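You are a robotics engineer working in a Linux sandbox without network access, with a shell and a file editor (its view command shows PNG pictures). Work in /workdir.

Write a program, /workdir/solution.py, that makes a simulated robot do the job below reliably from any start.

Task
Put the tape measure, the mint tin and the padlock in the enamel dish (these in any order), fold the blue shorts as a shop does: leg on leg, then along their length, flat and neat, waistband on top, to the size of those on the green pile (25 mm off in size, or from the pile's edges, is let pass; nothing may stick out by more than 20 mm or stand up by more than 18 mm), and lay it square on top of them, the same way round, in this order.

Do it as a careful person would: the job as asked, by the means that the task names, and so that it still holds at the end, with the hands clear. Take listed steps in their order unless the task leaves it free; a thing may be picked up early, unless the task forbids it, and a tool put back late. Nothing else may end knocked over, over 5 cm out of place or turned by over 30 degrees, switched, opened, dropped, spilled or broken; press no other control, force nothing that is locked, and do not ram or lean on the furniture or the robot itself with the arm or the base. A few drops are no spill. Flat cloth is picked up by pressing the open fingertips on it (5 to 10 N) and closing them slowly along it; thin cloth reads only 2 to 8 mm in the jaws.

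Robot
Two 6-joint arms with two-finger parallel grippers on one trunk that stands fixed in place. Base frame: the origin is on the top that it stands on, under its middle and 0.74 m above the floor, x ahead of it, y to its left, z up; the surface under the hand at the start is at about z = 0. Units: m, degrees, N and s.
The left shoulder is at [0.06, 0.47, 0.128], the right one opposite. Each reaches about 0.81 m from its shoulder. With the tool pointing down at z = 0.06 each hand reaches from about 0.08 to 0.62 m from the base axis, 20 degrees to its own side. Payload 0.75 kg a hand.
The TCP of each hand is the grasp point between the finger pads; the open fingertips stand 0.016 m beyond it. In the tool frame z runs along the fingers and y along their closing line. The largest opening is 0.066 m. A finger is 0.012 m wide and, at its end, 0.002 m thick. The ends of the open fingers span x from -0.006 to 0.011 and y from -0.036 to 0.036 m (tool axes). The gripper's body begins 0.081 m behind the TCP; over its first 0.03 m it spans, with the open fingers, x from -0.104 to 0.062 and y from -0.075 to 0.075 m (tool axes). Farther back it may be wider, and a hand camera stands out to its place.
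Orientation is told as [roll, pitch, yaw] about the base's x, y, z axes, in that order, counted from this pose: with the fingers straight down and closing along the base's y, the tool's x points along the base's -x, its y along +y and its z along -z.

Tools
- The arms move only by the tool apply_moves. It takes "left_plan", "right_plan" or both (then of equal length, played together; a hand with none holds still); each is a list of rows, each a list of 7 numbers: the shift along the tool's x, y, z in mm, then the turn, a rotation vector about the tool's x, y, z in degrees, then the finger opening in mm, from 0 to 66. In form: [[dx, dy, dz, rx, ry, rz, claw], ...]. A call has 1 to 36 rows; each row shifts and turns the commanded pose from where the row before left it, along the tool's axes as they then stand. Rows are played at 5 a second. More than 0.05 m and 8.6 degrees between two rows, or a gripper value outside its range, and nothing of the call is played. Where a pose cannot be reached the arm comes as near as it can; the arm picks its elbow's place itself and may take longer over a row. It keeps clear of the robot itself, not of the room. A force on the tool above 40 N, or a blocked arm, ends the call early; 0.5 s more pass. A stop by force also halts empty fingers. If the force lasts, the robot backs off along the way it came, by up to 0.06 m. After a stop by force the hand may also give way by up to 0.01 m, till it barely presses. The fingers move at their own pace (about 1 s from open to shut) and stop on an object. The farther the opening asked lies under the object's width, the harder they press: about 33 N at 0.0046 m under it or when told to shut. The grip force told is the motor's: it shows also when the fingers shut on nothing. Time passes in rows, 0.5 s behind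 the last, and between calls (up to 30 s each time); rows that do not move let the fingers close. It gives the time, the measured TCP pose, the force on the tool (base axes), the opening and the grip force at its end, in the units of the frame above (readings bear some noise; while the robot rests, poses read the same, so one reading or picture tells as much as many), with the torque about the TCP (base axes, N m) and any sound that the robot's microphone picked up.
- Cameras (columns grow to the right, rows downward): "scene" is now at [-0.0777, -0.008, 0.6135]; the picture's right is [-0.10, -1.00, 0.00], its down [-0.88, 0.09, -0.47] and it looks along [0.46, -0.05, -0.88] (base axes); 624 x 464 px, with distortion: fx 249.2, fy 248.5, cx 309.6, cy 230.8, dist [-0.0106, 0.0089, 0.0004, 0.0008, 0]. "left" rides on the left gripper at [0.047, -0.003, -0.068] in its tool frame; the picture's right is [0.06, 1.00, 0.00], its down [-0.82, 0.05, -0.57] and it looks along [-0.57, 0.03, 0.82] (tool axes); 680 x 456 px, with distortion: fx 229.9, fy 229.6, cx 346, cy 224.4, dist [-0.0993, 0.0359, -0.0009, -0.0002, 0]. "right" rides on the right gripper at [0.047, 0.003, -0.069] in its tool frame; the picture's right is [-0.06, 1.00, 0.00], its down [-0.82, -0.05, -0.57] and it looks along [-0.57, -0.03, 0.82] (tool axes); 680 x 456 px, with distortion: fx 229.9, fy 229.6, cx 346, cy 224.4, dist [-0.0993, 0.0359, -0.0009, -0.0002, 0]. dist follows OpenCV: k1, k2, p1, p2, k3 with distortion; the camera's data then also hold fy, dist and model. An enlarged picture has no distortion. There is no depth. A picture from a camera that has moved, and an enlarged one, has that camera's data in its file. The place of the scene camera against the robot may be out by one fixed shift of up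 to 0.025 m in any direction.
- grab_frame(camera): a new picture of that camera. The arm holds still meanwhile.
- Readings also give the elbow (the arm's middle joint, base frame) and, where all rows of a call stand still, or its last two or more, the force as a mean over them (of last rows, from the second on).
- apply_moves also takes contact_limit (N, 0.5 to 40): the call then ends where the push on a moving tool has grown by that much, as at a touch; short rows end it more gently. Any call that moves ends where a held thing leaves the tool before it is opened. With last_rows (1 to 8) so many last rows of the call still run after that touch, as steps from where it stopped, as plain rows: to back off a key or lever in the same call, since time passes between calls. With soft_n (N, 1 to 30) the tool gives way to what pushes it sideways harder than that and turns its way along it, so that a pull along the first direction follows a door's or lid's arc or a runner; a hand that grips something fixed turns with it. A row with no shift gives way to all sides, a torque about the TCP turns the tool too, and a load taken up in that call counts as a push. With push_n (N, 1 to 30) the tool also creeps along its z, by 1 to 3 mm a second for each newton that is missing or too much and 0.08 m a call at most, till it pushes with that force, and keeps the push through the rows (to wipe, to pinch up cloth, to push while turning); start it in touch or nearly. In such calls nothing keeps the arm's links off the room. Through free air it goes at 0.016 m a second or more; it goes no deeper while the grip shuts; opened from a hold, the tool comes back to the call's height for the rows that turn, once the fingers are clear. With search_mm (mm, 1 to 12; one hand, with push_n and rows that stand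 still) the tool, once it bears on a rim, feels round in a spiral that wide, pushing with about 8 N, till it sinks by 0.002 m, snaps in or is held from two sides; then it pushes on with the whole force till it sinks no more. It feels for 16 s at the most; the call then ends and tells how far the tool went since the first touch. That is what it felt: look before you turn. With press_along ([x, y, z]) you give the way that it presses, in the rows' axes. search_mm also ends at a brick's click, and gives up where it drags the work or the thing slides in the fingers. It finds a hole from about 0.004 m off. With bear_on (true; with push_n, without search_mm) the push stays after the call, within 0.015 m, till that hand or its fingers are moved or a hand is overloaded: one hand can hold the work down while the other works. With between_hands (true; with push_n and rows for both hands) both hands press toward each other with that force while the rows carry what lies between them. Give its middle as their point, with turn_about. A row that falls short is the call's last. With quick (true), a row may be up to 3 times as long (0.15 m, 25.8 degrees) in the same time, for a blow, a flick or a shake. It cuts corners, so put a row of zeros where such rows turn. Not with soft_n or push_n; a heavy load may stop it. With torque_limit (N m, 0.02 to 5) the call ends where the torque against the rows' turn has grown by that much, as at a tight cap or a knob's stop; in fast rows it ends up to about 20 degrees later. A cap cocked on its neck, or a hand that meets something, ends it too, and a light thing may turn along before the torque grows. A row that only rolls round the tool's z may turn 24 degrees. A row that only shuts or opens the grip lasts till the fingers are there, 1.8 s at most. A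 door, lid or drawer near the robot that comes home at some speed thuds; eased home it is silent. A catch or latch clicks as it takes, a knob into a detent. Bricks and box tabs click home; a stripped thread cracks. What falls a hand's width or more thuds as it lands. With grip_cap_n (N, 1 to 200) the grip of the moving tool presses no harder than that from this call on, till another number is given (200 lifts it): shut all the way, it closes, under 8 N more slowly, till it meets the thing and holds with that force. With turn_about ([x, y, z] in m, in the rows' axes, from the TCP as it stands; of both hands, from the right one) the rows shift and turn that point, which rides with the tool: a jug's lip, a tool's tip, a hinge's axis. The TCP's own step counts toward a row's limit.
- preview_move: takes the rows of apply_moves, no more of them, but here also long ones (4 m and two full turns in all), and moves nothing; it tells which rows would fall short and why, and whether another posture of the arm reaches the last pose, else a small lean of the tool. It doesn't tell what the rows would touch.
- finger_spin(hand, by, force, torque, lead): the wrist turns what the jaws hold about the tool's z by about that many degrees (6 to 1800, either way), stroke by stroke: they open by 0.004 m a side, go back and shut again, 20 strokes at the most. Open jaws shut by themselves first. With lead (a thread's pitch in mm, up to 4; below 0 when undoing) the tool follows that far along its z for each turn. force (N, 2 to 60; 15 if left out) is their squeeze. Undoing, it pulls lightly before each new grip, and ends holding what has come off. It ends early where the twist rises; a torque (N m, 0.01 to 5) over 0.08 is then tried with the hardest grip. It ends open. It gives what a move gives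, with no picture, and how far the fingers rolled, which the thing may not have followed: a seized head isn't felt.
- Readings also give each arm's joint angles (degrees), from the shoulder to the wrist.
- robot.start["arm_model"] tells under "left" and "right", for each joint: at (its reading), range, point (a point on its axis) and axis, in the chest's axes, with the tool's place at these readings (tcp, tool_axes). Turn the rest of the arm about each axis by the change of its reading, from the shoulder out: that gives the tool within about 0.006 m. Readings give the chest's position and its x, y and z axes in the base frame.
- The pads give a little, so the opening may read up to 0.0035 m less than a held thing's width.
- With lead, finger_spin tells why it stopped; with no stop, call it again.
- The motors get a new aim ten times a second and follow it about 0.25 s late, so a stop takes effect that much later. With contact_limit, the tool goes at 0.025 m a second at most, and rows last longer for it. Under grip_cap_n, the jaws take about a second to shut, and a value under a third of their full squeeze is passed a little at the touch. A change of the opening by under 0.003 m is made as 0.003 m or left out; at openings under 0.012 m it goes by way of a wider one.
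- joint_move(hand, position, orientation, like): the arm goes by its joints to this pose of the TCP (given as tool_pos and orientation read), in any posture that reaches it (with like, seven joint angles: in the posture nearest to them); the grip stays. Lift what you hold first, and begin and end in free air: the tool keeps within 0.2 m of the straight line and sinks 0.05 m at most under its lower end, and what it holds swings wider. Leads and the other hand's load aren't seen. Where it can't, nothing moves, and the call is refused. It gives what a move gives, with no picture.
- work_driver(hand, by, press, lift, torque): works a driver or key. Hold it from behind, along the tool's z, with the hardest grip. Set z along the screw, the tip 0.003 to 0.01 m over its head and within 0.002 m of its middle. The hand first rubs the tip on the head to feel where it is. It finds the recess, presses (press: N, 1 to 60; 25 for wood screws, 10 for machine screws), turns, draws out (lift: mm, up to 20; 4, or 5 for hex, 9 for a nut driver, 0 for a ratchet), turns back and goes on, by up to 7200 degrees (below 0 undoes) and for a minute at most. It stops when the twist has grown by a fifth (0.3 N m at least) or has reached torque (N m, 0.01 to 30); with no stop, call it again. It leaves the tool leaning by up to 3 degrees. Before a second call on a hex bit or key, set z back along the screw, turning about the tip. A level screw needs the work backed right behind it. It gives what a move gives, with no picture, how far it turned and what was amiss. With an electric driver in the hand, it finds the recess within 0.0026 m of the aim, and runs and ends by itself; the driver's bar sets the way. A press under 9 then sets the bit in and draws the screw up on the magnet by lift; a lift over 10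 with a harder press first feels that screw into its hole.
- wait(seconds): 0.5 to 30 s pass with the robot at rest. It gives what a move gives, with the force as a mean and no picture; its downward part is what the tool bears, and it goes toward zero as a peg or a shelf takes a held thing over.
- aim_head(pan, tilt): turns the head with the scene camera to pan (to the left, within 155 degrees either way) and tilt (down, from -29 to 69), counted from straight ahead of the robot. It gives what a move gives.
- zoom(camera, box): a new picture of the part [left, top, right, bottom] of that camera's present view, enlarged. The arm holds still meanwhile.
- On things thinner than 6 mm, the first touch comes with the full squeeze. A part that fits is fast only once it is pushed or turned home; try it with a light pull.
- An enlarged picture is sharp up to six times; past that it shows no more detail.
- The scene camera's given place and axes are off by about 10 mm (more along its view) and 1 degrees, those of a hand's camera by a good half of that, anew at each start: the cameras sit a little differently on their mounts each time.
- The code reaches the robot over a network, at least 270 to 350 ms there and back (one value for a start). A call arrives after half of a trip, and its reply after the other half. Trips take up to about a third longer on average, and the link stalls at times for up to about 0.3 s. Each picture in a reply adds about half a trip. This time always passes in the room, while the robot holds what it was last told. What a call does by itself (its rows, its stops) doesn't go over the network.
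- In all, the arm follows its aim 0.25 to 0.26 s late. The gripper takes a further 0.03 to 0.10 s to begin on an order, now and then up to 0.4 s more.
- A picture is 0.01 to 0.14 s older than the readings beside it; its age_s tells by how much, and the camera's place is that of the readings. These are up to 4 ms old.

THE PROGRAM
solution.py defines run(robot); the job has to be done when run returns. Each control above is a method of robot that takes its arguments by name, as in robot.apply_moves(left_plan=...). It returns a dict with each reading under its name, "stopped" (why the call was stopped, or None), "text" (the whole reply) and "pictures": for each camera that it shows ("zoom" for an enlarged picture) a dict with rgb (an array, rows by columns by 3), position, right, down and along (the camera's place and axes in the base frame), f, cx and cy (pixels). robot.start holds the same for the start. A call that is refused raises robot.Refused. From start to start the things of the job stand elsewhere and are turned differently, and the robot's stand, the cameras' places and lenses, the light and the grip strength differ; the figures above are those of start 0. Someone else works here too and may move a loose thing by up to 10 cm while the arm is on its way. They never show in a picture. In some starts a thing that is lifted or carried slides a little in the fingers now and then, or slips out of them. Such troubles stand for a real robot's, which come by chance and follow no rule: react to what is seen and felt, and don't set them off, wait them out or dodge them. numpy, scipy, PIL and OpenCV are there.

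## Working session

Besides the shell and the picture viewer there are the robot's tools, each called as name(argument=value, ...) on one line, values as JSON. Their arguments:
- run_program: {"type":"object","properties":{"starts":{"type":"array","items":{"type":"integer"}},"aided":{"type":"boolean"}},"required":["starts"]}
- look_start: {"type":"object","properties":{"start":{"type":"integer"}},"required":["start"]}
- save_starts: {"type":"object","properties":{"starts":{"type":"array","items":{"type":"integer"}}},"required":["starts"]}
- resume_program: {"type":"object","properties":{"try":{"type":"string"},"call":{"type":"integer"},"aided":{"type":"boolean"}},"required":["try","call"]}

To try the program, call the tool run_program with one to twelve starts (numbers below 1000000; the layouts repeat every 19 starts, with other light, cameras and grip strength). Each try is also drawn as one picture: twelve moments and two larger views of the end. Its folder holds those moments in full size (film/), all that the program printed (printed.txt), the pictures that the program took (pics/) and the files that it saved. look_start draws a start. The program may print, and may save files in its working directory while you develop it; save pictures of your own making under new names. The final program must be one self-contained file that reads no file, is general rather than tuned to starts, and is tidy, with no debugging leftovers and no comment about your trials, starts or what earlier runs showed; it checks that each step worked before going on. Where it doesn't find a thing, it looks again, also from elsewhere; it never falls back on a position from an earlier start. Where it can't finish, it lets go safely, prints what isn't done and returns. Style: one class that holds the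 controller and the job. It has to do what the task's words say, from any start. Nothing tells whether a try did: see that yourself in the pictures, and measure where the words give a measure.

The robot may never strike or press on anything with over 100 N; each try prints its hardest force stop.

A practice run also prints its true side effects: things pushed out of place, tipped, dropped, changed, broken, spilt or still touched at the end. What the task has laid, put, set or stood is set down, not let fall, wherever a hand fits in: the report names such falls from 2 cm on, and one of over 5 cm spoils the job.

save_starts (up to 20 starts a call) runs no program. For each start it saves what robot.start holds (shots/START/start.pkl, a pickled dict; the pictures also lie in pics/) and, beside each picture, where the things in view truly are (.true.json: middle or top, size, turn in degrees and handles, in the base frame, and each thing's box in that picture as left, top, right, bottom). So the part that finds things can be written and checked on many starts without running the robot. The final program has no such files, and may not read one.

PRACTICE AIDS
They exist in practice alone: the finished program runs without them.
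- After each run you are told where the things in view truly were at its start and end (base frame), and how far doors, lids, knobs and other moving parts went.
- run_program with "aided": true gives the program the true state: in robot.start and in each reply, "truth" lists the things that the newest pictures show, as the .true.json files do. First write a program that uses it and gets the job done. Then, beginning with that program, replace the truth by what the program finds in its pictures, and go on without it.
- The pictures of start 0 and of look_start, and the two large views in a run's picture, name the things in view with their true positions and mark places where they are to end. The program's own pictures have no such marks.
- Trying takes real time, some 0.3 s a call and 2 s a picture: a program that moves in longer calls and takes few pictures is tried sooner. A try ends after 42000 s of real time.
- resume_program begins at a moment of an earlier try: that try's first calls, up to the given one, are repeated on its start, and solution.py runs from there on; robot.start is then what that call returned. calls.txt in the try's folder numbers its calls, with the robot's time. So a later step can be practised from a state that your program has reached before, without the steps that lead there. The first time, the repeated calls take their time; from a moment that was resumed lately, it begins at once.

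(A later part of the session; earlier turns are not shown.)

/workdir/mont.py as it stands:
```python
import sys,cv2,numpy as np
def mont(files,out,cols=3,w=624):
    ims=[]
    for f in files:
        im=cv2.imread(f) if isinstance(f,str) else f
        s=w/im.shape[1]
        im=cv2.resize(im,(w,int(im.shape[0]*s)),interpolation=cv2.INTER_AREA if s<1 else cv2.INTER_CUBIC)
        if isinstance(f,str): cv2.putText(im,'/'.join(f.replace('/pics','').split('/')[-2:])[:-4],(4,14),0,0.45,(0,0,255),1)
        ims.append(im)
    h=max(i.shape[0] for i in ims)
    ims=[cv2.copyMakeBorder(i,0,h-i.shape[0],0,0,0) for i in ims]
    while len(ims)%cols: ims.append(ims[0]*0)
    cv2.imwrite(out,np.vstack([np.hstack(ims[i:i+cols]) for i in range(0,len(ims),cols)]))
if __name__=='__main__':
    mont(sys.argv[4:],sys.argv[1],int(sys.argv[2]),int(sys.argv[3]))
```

View /workdir/v/a.png

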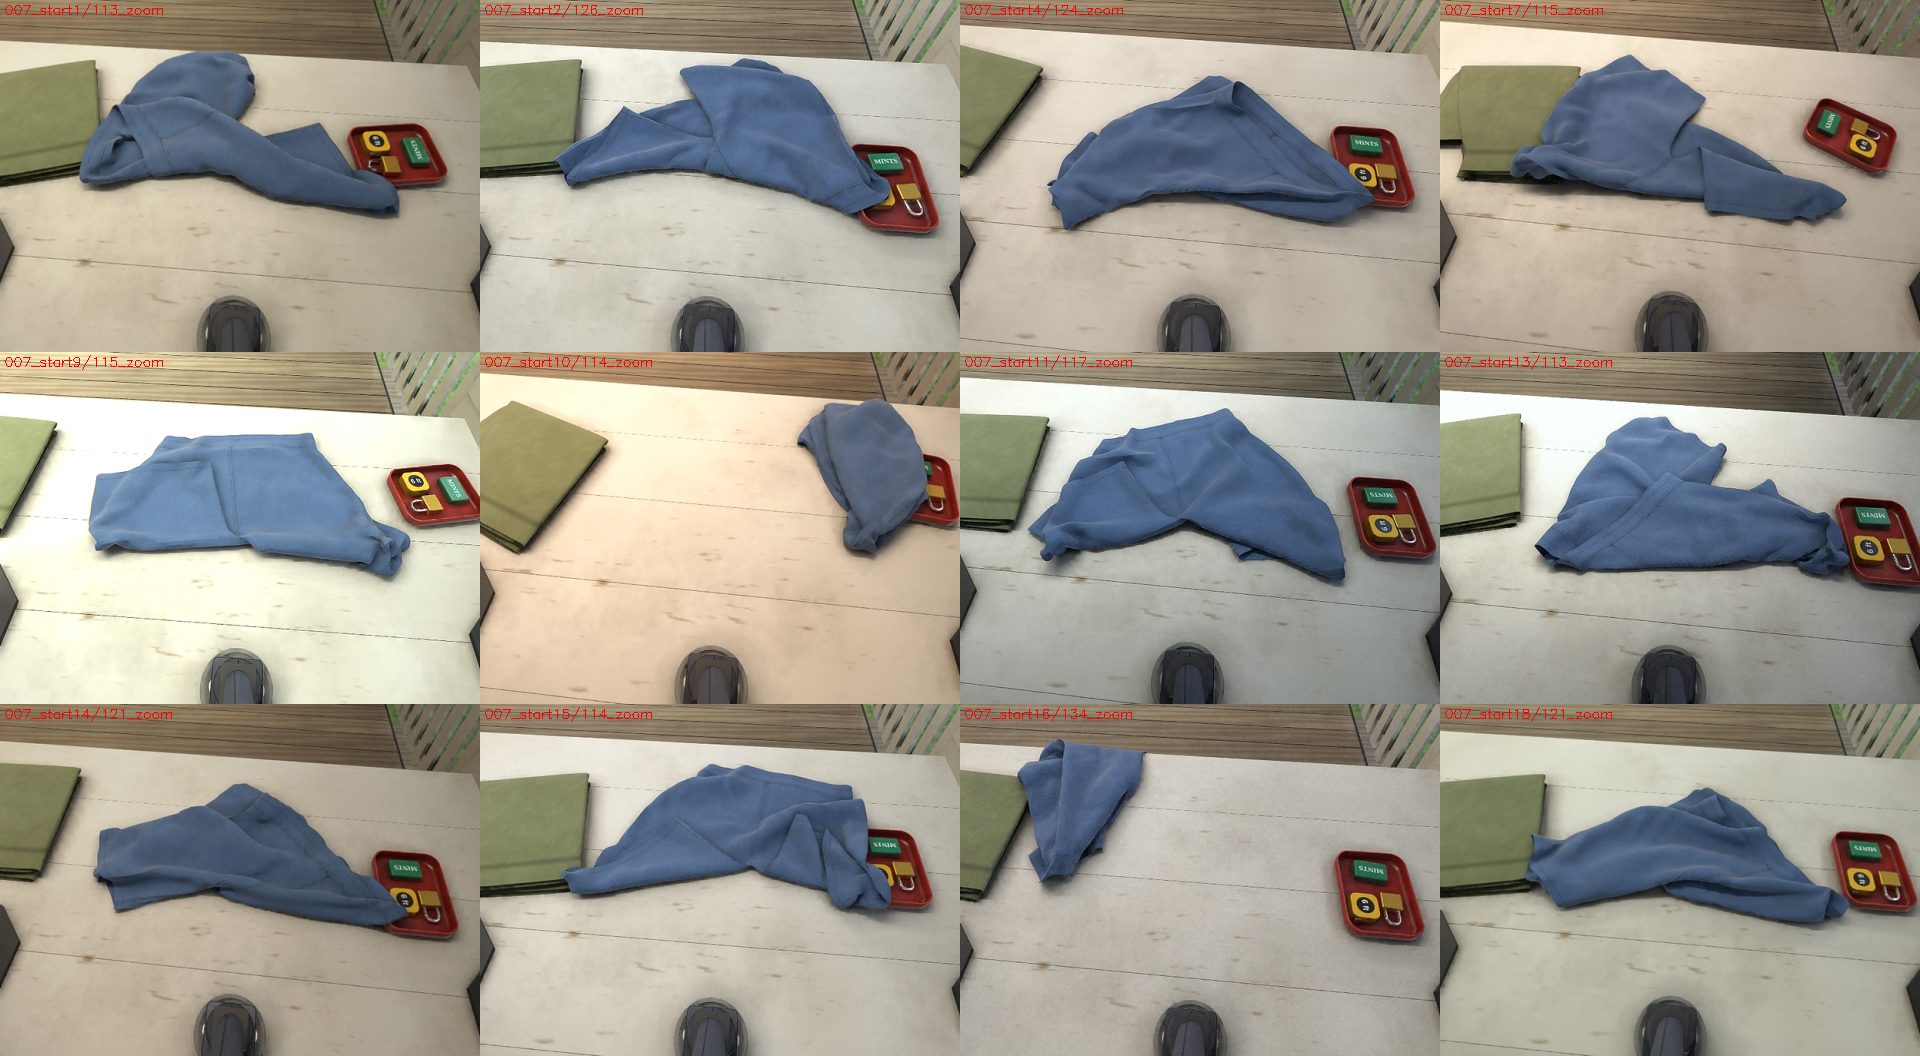

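```bash
cd /workdir
python3 mont.py v/a.png 5 390 $(for s in 1 9 13 14; do grep ' run .*\(scene\|zoom\)' runs/007_start$s/log.txt | awk -v s=$s '{print "runs/007_start" s "/pics/" $3}' | (if [ $s = 14 ]; then sed 3d; else cat; fi); done); grep -v ' r p=.*xx' runs/007_start9/log.txt | tail -42 | cut -c1-175 | grep -v 'cloth_view\|right.png\|left.png\|zoom'
```

```text
#66 99.5|256 pinch l p=[0.3   0.154 0.046] e=[ 3. -3.  6.] F=[0.4, -1.1, 4.1] w=49.6 
#67 106.1|515 pinch l p=[0.3   0.154 0.04 ] e=[ 4. -3. -0.] F=[0.3, 0.6, 5.6] w=6.3 
  > pinch [] True
#68 111.1|658 sweep l p=[0.198 0.113 0.723] e=[-2.  3. -7.] F=[-1.5, 3.2, -6.5] w=4.1 
#68 111.1|658 sweep r p=[ 0.203 -0.299  0.162] e=[3. 1. 3.] F=[0.4, -0.3, 1.4] w=53.3 
#69 run 086_scene.png ([[0.151, 0.041, 0.329], [0.311, 0.041, 0.51], [0.242, 0.155, 0.545], [0.216, 0.086, 0.412]], [0.169, 0.134, 0.524], 0.13, 0.748)
hang 0.4932641067174055
#71 116.4|786 sweep l p=[0.449 0.121 0.268] e=[-1.  1. -6.] F=[-3.7, 4.7, -5.8] w=4.1 
tip [0.2531 0.0162] 6.925050862089723
#74 120.6|868 pinch r p=[0.278 0.022 0.026] e=[3. 3. 4.] F=[0.2, 0.8, 2.1] w=30.3 
#75 127.0|1042 pinch r p=[0.277 0.023 0.019] e=[ 2.  4. -3.] F=[-0.3, -0.3, 6.8] w=2.6 
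  > pinch [] True
#77 129.2|1105 run l p=[0.449 0.121 0.27 ] e=[-1.  1. -3.] F=[-4.4, 4.2, -3.2] w=50.3 
#78 134.7|1219 sweep l p=[0.203 0.3   0.159] e=[ 3. -0. -1.] F=[1.7, -2.1, 0.4] w=50.3 
#78 134.7|1219 sweep r p=[ 0.197 -0.106  0.723] e=[-3.  4. -7.] F=[-0.7, -3.4, -9.3] w=2.2 
#79 run 099_scene.png ([[0.155, -0.105, 0.624], [0.214, -0.035, 0.136], [0.209, -0.195, 0.215], [0.333, -0.044, 0.454]], [0.246, -0.075, 0.324], 0.13, 0.751)
hang 0.73
#81 138.5|1294 sweep r p=[ 0.447 -0.116  0.504] e=[-3.  4. -6.] F=[-4.5, -3.2, -9.1] w=2.2 
tip [ 0.2701 -0.0413] -8.170289037516142
#84 142.7|1368 pinch l p=[ 0.295 -0.048  0.028] e=[ 3. -3.  6.] F=[0.4, -1.4, 3.0] w=29.6 
#85 145.2|1428 pinch l p=[ 0.295 -0.048  0.022] e=[ 3. -4. -0.] F=[0.7, -1.4, 7.0] w=2.6 
  > pinch [] True
#87 150.5|1534 sweep l p=[0.373 0.281 0.567] e=[ -7.  -9. -13.] F=[-3.1, -7.3, -8.0] w=3.0 
#87 150.5|1534 sweep r p=[ 0.371 -0.275  0.576] e=[-9. 15. -4.] F=[-3.3, 7.3, -7.2] w=2.6 
#88 run 110_scene.png ([[0.337, -0.297, 0.462], [0.364, 0.275, 0.404], [0.343, 0.19, 0.305], [0.365, -0.16, 0.275]], [0.386, 0.028, 0.269], 0.15, 0.586)
#89 156.5|1667 sweep l p=[0.231 0.265 0.058] e=[ 1. -5. -2.] F=[0.8, -1.2, 1.4] w=2.2 
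#89 156.5|1667 sweep r p=[ 0.232 -0.267  0.064] e=[3. 3. 4.] F=[0.9, 0.5, 1.6] w=2.2 
#90 159.0|1728 run l p=[0.231 0.265 0.056] e=[ 1. -5. -4.] F=[0.4, -0.3, 1.4] w=40.3 
#90 159.0|1728 run r p=[ 0.232 -0.267  0.063] e=[2. 3. 3.] F=[-0.5, -1.1, 0.9] w=40.3 
#91 163.3|1760 park l p=[0.218 0.656 0.221] e=[ -2.  -4. -19.] F=[-0.9, -2.2, -3.1] w=40.3 
#91 163.3|1760 park r p=[ 0.296 -0.518  0.297] e=[-4.  3. -3.] F=[-2.1, 0.1, -2.7] w=40.3 
```

View /workdir/v/a.png

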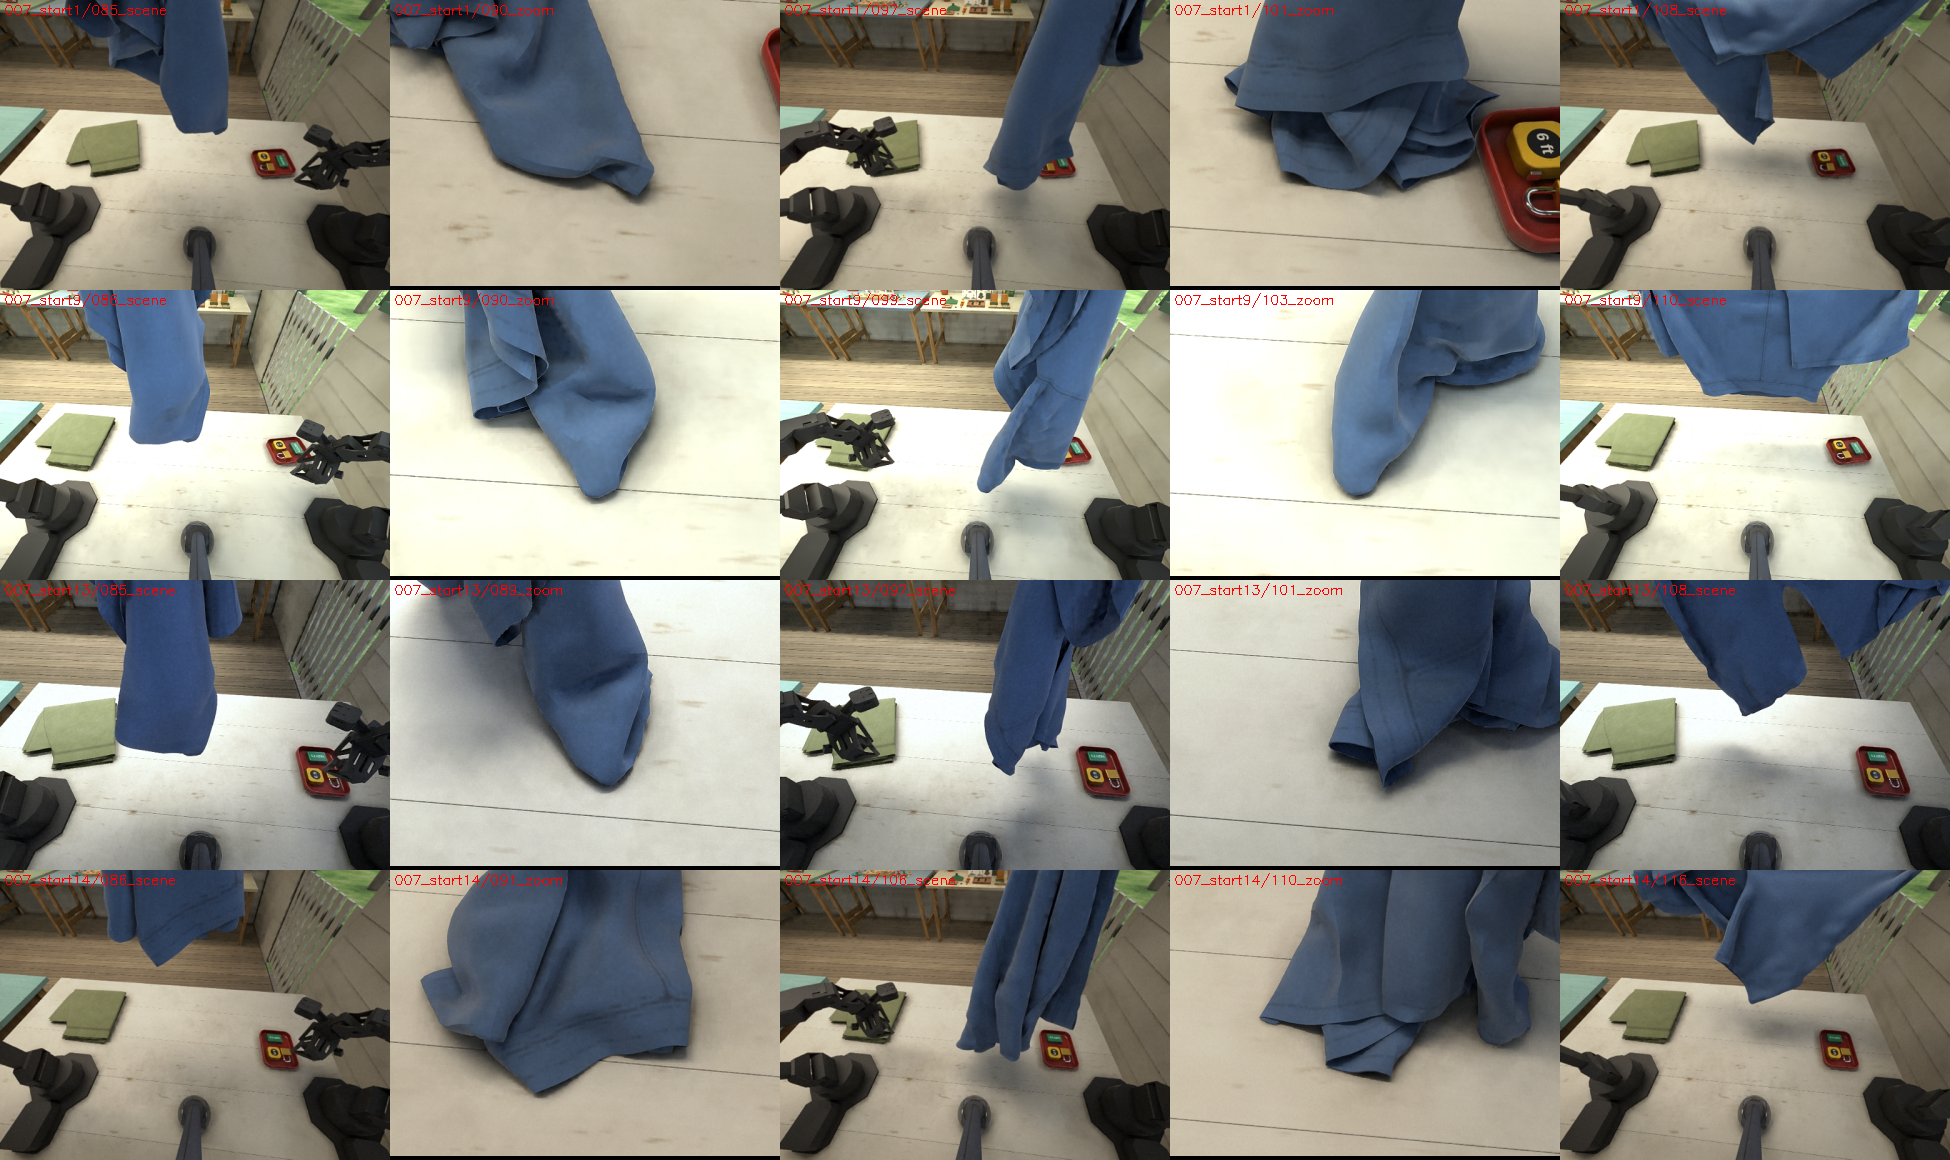

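```bash
cd /workdir && ls && wc -l src/*.py && cat build.sh && cat dev.py
```

```text
__pycache__
build.sh
cal1.py
dev.py
ed.py
job.py
lib0.py
mont.py
pics
runs
shots
solution.py
src
start0
t_things.py
v
  106 src/10_head.py
  214 src/20_ctrl.py
  159 src/30_things.py
   52 src/40_cloth.py
    3 src/90_run.py
  534 total
cd /workdir; cat src/*.py > job.py; python3 -c "import job"
"""dev wrapper: logs calls, truth and method results"""
import sys, time, pickle, numpy as np, functools, traceback, os
np.set_printoptions(precision=4,suppress=True,linewidth=220,legacy='1.25')
from job import *
class Spy:
    def __init__(s,robot):
        s._r=robot; s.Refused=robot.Refused; s.start=robot.start; s.t0=time.time(); s.n=0; s.truth={}; s.f=open('calls.pkl','wb'); s.job=None; s.t=0
        s._truth(s.start)
    def _truth(s,r):
        for t in r.get('truth',[]):
            if t['name']!='folded green shorts' or t['centre'][2]>.016: s.truth[t['name']]=t
    def __getattr__(s,name):
        def call(**kw):
            r=getattr(s._r,name)(**kw); s.n+=1; s._truth(r); s.t=r.get('time',s.t)
            pics=sorted(p for p in os.listdir('pics') if p.endswith('png')) if r['pictures'] else []
            pickle.dump(dict(n=s.n,name=name,kw=kw,reply={k:v for k,v in r.items() if k!='pictures'},aim=dict(s.job.aim),command=dict(s.job.command),pic=pics[-1] if pics else None,cam=s.job.camera_error),s.f); s.f.flush()
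            who=[f.name for f in traceback.extract_stack() if f.filename.endswith(('job.py','solution.py')) and f.name not in('move','play','step','look','frame')][-1]
            if name=='apply_moves':
                for h in HANDS:
                    if h+'_plan' in kw:
                        p=np.array(r[h+'_tool_pos'])
                        log(f"#{s.n} {r['time']:.1f}|{time.time()-s.t0:.0f} {who} {h[0]} p={np.round(p,3)} e={np.round((p-s.job.aim[h][0])*1000)} F={r[h+'_contact_force']} w={r[h+'_grip_width']*1000:.1f}",r['stopped'] or '')
            elif pics:
                t=s.truth.get('blue shorts'); s.pic=pics[-1]
                log(f"#{s.n} {who} {pics[-1]}",(t['own_corners'],t['neck'],t['lies_open'],t['top_z']) if t and t['top_z']!=.089 else '')
            return r
        return call
LOG=None
def log(*a):
    global LOG
    LOG=LOG or open('log.txt','w'); print(*a,file=LOG,flush=True)
def trace(cls,*names):
    for n in names:
        def w(f,n=n):
            @functools.wraps(f)
            def g(self,*a,**k):
                r=f(self,*a,**k); log('  >',n,[x for x in a if isinstance(x,str)],str(r)[:300].replace('\n',' ')); return r
            return g
        setattr(cls,n,w(getattr(cls,n)))
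def make(cls,robot):
    spy=Spy(robot); j=cls(spy); spy.job=j; j.start_no=int(os.getcwd().split('start')[-1].split('_')[0]); return j
def calls(d):
    out=[]
    with open(d+'/calls.pkl','rb') as f:
        while True:
            try: out.append(pickle.load(f))
            except EOFError: return out
```

```bash
cd /workdir && cat src/10_head.py src/20_ctrl.py
```

```text
"""Put three small things in the dish, then spread, fold and stack the blue shorts."""
import cv2
import numpy as np
from scipy import ndimage
from scipy.optimize import least_squares
from scipy.spatial.transform import Rotation as Rot

HANDS = ("left", "right")
SIDE = {"left": 1, "right": -1}
OTHER = {"left": "right", "right": "left"}
SHOULDER = {h: np.array([0.06, 0.47 * SIDE[h], 0.128]) for h in HANDS}
UPPER_ARM, FOREARM, WRIST = 0.3058, 0.300, 0.200
FINGERS_DOWN = np.diag([-1.0, 1.0, -1.0])
TIP = 0.016
UP = np.array([0.0, 0.0, 1.0])
ROW_S = 0.2

# Colour, size (across the grip, along it, height) and corner radius.
DISH_SIZE, DISH_FLOOR = (0.160, 0.125, 0.025), 0.004
LOOKS = {
    "padlock": ("yellow", (0.036, 0.032, 0.016), 0.003),
    "mint tin": ("mint", (0.036, 0.058, 0.018), 0.005),
    "tape measure": ("yellow", (0.046, 0.046, 0.020), 0.012),
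    "dish": ("red", DISH_SIZE, 0.025),
}
# Places in the dish: along it, across it, and the direction of the grip.
SLOTS = {"padlock": (-0.016, -0.027, 90), "mint tin": (0.041, 0.0, 0), "tape measure": (-0.030, 0.024, 0)}


class Unfinished(Exception):
    """A step of the job cannot be completed."""


def unit(v):
    v = np.asarray(v, float)
    return v / max(np.linalg.norm(v), 1e-12)


def heading(degrees):
    return np.array([np.cos(np.radians(degrees)), np.sin(np.radians(degrees))])


def bearing(v):
    return np.degrees(np.arctan2(v[1], v[0]))


def wrap(degrees, period=360):
    return (degrees + period / 2) % period - period / 2


def turned(points, degrees):
    c, s = heading(degrees)
    return np.asarray(points, float) @ np.array([[c, s], [-s, c]])


def at(xy, z):
    return np.array([xy[0], xy[1], z], float)


def tool_axes(yaw, lean=0.0, toward=0.0):
    """Fingers down and turned by yaw, then leaned so that they point toward a bearing."""
    axis = at(heading(toward - 90), 0)
    turn = Rot.from_rotvec(np.radians(lean) * axis) * Rot.from_euler("z", yaw, degrees=True)
    return turn.as_matrix() @ FINGERS_DOWN


def project(pic, points):
    local = (np.reshape(points, (-1, 3)) - pic["position"]) @ pic["axes"].T
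    flat = local[:, :2] / np.maximum(local[:, 2:], 1e-3)
    r2 = np.minimum((flat ** 2).sum(1, keepdims=True), 9)
    return flat * (1 + pic["dist"][0] * r2 + pic["dist"][1] * r2 ** 2) * pic["focal"] + pic["centre"]


def on_plane(pic, pixels, z=0.0):
    """Where the rays through these pixels meet the level z."""
    bent = flat = (np.reshape(pixels, (-1, 2)) - pic["centre"]) / pic["focal"]
    for _ in range(6):
        r2 = (flat ** 2).sum(1, keepdims=True)
        flat = bent / (1 + pic["dist"][0] * r2 + pic["dist"][1] * r2 ** 2)
    rays = np.c_[flat, np.ones(len(flat))] @ pic["axes"]
    return (pic["position"] + rays * ((z - pic["position"][2]) / rays[:, 2])[:, None])[:, :2]


def colour_mask(rgb, colour):
    """Pixels of a colour, in a picture that is balanced so that the table is white."""
    r, g, b = np.moveaxis(rgb + 0.02, -1, 0)
    rules = {
        "blue": lambda: (b > 1.33 * r) & (b > 1.12 * g),
        "red": lambda: (r > 1.7 * g) & (g < 1.45 * b),
        "yellow": lambda: (r > 1.9 * b) & (g > 1.5 * b) & (r > g),
        "mint": lambda: (g > 1.35 * r) & (g > 0.97 * b) & (b > r),
        "olive": lambda: (g > 1.17 * b) & (g > 1.02 * r) & (r > b),
        "table": lambda: (g > 0.55) & (abs(r - b) < 0.2 * g),
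    }
    return cv2.morphologyEx(rules[colour]().astype(np.uint8), cv2.MORPH_OPEN, np.ones((3, 3)))


def outlines(mask):
    """Outer contours of a mask, the largest first."""
    found = cv2.findContours(mask, cv2.RETR_EXTERNAL, cv2.CHAIN_APPROX_NONE)[0]
    return [c[:, 0] for c in sorted(found, key=cv2.contourArea, reverse=True) if len(c) > 12]


def area(points):
    return cv2.contourArea(np.float32(points))


class Job:
    """The controller of both arms and the job that it does."""

    def __init__(self, robot):
        self.robot = robot
        self.reading = robot.start
        self.command = {h: self.pose(h) for h in HANDS}
        self.aim = dict(self.command)
        self.claw = {h: 1000 * self.width(h) for h in HANDS}
        self.camera_error = np.zeros(6)
        self.overview = None
        self.white = None
        self.far_edge = None

    # ---- Arms ----

    def pose(self, hand):
        turn = Rot.from_euler("xyz", self.reading[hand + "_orientation"], degrees=True)
        return np.array(self.reading[hand + "_tool_pos"]), turn.as_matrix() @ FINGERS_DOWN

    def width(self, hand):
        return self.reading[hand + "_grip_width"]

    @staticmethod
    def outward(hand, point):
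        return bearing(np.asarray(point)[:2] - SHOULDER[hand][:2])

    def natural(self, hand, point, lean=0.0):
        out = self.outward(hand, point)
        return tool_axes(out, lean, out)

    @staticmethod
    def joints(hand, point, axes):
        """Joint angles in radians, counted from the arm stretched straight up."""
        wrist = point - WRIST * axes[:, 2] - SHOULDER[hand]
        span = min(np.linalg.norm(wrist), UPPER_ARM + FOREARM - 1e-6)
        elbow = np.pi - np.arccos((UPPER_ARM ** 2 + FOREARM ** 2 - span ** 2) / (2 * UPPER_ARM * FOREARM))
        lift = np.arctan2(np.hypot(*wrist[:2]), wrist[2]) - np.arcsin(FOREARM * np.sin(elbow) / span)
        swing = np.arctan2(wrist[1], wrist[0])
        m = Rot.from_euler("ZY", [swing, lift + elbow]).as_matrix().T @ axes
        return np.array([swing, lift, elbow, np.arctan2(m[1, 2], m[0, 2]),
                         np.arccos(np.clip(m[2, 2], -1, 1)), np.arctan2(m[2, 1], -m[2, 0])])

    @staticmethod
    def slack(hand, point, axes):
        """How much farther the arm could stretch in this pose."""
        return UPPER_ARM + FOREARM - 0.010 - np.linalg.norm(point - WRIST * axes[:, 2] - SHOULDER[hand])

    @staticmethod
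    def pitched(yaw, pitch, roll=0.0):
        return tool_axes(yaw, pitch, yaw) @ Rot.from_euler("x", roll, degrees=True).as_matrix()

    def lean_to_reach(self, hand, point, yaw, most_pitch):
        """The least pitch about the closing line, and roll across it, that reach a point."""
        leans = sorted(((pitch, roll) for pitch in range(-most_pitch, most_pitch + 1, 4) for roll in range(-20, 21, 2)),
                       key=lambda lean: abs(lean[0]) + 6 * abs(lean[1]))
        return next((lean for lean in leans if self.slack(hand, point, self.pitched(yaw, *lean)) > 0), None)

    def play(self, paths, **options):
        """Send paths of (point, axes, claw) as rows; False if the robot stopped them."""
        for first in range(0, len(next(iter(paths.values()))), 36):
            plans = {}
            for hand, path in paths.items():
                plans[hand + "_plan"] = rows = []
                for point, axes, claw in path[first:first + 36]:
                    self.aim[hand], self.claw[hand] = (point, axes), claw
                    last, last_axes = self.command[hand]
                    turn = Rot.from_matrix(last_axes.T @ axes).as_rotvec(degrees=True)
                    row = [*(1000 * (point - last) @ last_axes), *turn, np.clip(claw, 0, 66)]
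                    rows.append([float(v) for v in row])
                    self.command[hand] = (point, axes)
            self.reading = self.robot.apply_moves(**plans, **options)
            if self.reading["stopped"] or "out of reach" in self.reading["text"]:
                for hand in paths:
                    self.aim[hand] = self.command[hand] = self.pose(hand)
                return False
        return True

    def move(self, *legs, **options):
        """Go through legs of {hand: (point, axes, claw)}, where None keeps a value.

        A leg may also give its "speed" and its least number of "rows".
        """
        hands = [h for h in HANDS if any(h in leg for leg in legs)]
        state = {h: (*self.aim[h], self.claw[h]) for h in hands}
        paths = {h: [] for h in hands}
        for leg in legs:
            goal = {h: [old if new is None else np.asarray(new, float)
                        for old, new in zip(state[h], leg.get(h, [None] * 3))] for h in hands}
            turn = {h: Rot.from_matrix(goal[h][1] @ state[h][1].T).as_rotvec() for h in hands}
            rows = leg.get("rows", 1)
            for h in hands:
                rows = max(rows, np.linalg.norm(goal[h][0] - state[h][0]) / (leg.get("speed", 0.2) * ROW_S),
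                           np.degrees(np.linalg.norm(turn[h])) / 7)
            for t in np.linspace(0, 1, int(np.ceil(rows)) + 1)[1:]:
                for h in hands:
                    point, axes, claw = state[h]
                    paths[h].append((point + t * (goal[h][0] - point),
                                     Rot.from_rotvec(t * turn[h]).as_matrix() @ axes,
                                     claw + t * (goal[h][2] - claw)))
            state = goal
        return self.play(paths, **options)

    def step(self, hand, point=None, axes=None, claw=None, **leg):
        return self.move({hand: (point, axes, claw), **leg})

    def rest_pose(self, hand):
        point = np.array([0.22, 0.66, 0.24] if hand == "left" else [0.30, -0.52, 0.30])
        return point, self.natural(hand, point), None

    def park(self, *hands):
        """Raise the hands and take them out of the scene camera's view of the table."""
        rise = {}
        for hand in hands:
            point, axes = self.aim[hand]
            point = at(point, max(point[2], 0.14))
            short = max(0, 0.01 - self.slack(hand, point, axes))
            rise[hand] = (point - at(1.2 * short * heading(self.outward(hand, point)), 0), None, None)
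        self.move(rise, {h: self.rest_pose(h) for h in hands})

    # ---- Cameras ----

    def picture(self, raw, scene=True):
        """A picture with its camera model, corrected by the calibration."""
        error = self.camera_error if scene else np.zeros(6)
        axes = np.array([raw["right"], raw["down"], raw["along"]], float)
        return {"raw": raw, "position": raw["position"] + error[:3],
                "axes": Rot.from_rotvec(error[3:]).apply(axes),
                "focal": np.array([raw["f"], raw.get("fy", raw["f"])]),
                "centre": np.array([raw["cx"], raw["cy"]]), "dist": raw.get("dist", np.zeros(5))}

    def balanced(self, pic):
        """Add the picture's colours, scaled so that the table in it is white."""
        rgb = cv2.GaussianBlur(pic["raw"]["rgb"].astype(np.float32), (0, 0), 0.8)
        sample = rgb[::3, ::3].reshape(-1, 3)
        least = sample.min(1)
        pale = (least > 0.7 * np.percentile(least, 97)) & (sample.max(1) < 250)
        pic["rgb"] = rgb / np.maximum(np.median(sample[pale] if pale.any() else sample, axis=0), 1)
        return pic

    def frame(self, camera):
        raw = self.robot.grab_frame(camera=camera)["pictures"][camera]
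        return self.balanced(self.picture(raw, camera == "scene"))

    def look(self, centre, half_x, half_y):
        """An enlarged scene picture of the level rectangle around a point."""
        corners = [np.add(centre, (a * half_x, b * half_y, 0)) for a in (-1, 1) for b in (-1, 1)]
        pixels = project(self.overview, corners)
        size = np.array(self.overview["raw"]["rgb"].shape[1::-1])
        low = np.clip(pixels.min(0), 0, size - 40)
        high = np.clip(pixels.max(0), low + 40, size)
        reply = self.robot.zoom(camera="scene", box=[int(v) for v in (*low, *high)])
        return self.balanced(self.picture(reply["pictures"]["zoom"]))

    def sight_fingertip(self, hand):
        """The picture, place and pixel of the shut fingers' outermost corner, if it shows clearly."""
        point, axes = self.pose(hand)
        pic = self.look(point, 0.10, 0.11)
        bright = pic["rgb"].max(2)
        dark = (bright < 1.5 * np.percentile(bright, 12)).astype(np.uint8)
        shapes = outlines(cv2.morphologyEx(dark, cv2.MORPH_OPEN, np.ones((3, 3))))
        if not shapes:
            return None
        corners = np.array([point + axes @ (x, y, TIP) for x in (-0.006, 0.006) for y in (-0.002, 0.002)])
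        pixels = project(pic, corners)
        along = unit(pixels.mean(0) - project(pic, point)[0])
        scale = pic["focal"][0] / np.linalg.norm(point - pic["position"])
        edge = shapes[0][np.linalg.norm(shapes[0] - pixels.mean(0), axis=1) < 0.06 * scale]
        if not len(edge):
            return None
        reach = edge @ along
        pixel = edge[reach > reach.max() - 0.0007 * scale].mean(0)
        ring = pixel + 0.010 * scale * np.array([heading(a) for a in range(0, 360, 6)])
        around = ndimage.map_coordinates(bright, ring.T[::-1], order=1, mode="nearest")
        if not 0.08 < np.mean(around < 1.8 * np.percentile(bright, 12)) < 0.36:
            return None
        return pic["raw"], corners[np.argmax(pixels @ along)], pixel

    def calibrate(self):
        """Find where the scene camera truly is, from the fingertips at known places."""
        self.reading = self.robot.aim_head(pan=5, tilt=52)
        self.overview = self.frame("scene")
        spots = [(0.45, 0.16, 0.125, 0), (0.50, 0.42, 0.09, 0), (0.33, 0.36, 0.11, 0), (0.12, 0.17, 0.125, 38),
                 (0.40, 0.25, 0.15, 0), (0.42, 0.48, 0.12, 0), (0.14, 0.24, 0.14, 30)]
        sightings = []

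        def misses(error):
            self.camera_error = error
            seen = [on_plane(self.picture(raw), pixel, p[2])[0] - p[:2] for raw, p, pixel in sightings]
            return np.r_[np.ravel(seen) / 0.003, error / 0.015]

        for count, (x, y, z, lean) in enumerate(spots, 1):
            places = {h: np.array([x, y * SIDE[h], z]) for h in HANDS}
            self.move({h: (p, self.natural(h, p, lean), 0) for h, p in places.items()})
            sightings += filter(None, [self.sight_fingertip(h) for h in HANDS])
            if count >= 4:
                fit = least_squares(misses, np.zeros(6), loss="soft_l1")
                agreeing = np.sum(np.linalg.norm(misses(fit.x)[:-6].reshape(-1, 2), axis=1) < 2.5)
                if agreeing >= 7:
                    break
        if agreeing < 4:
            raise Unfinished("the scene camera could not be calibrated")
        self.park(*HANDS)
        self.overview = self.frame("scene")
        self.far_edge = self.find_far_edge()

    def find_far_edge(self):
        xs, ys = np.arange(0.45, 0.85, 0.002), np.arange(-0.45, 0.6, 0.02)
        pixels = project(self.overview, [(x, y, 0) for x in xs for y in ys])
        pale = ndimage.map_coordinates(self.overview["rgb"].min(2), pixels.T[::-1], order=1, mode="nearest")
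        profile = np.percentile(pale.reshape(len(xs), -1), 70, axis=1)
        return xs[np.argmin(np.gradient(ndimage.gaussian_filter1d(profile, 2)))]
```

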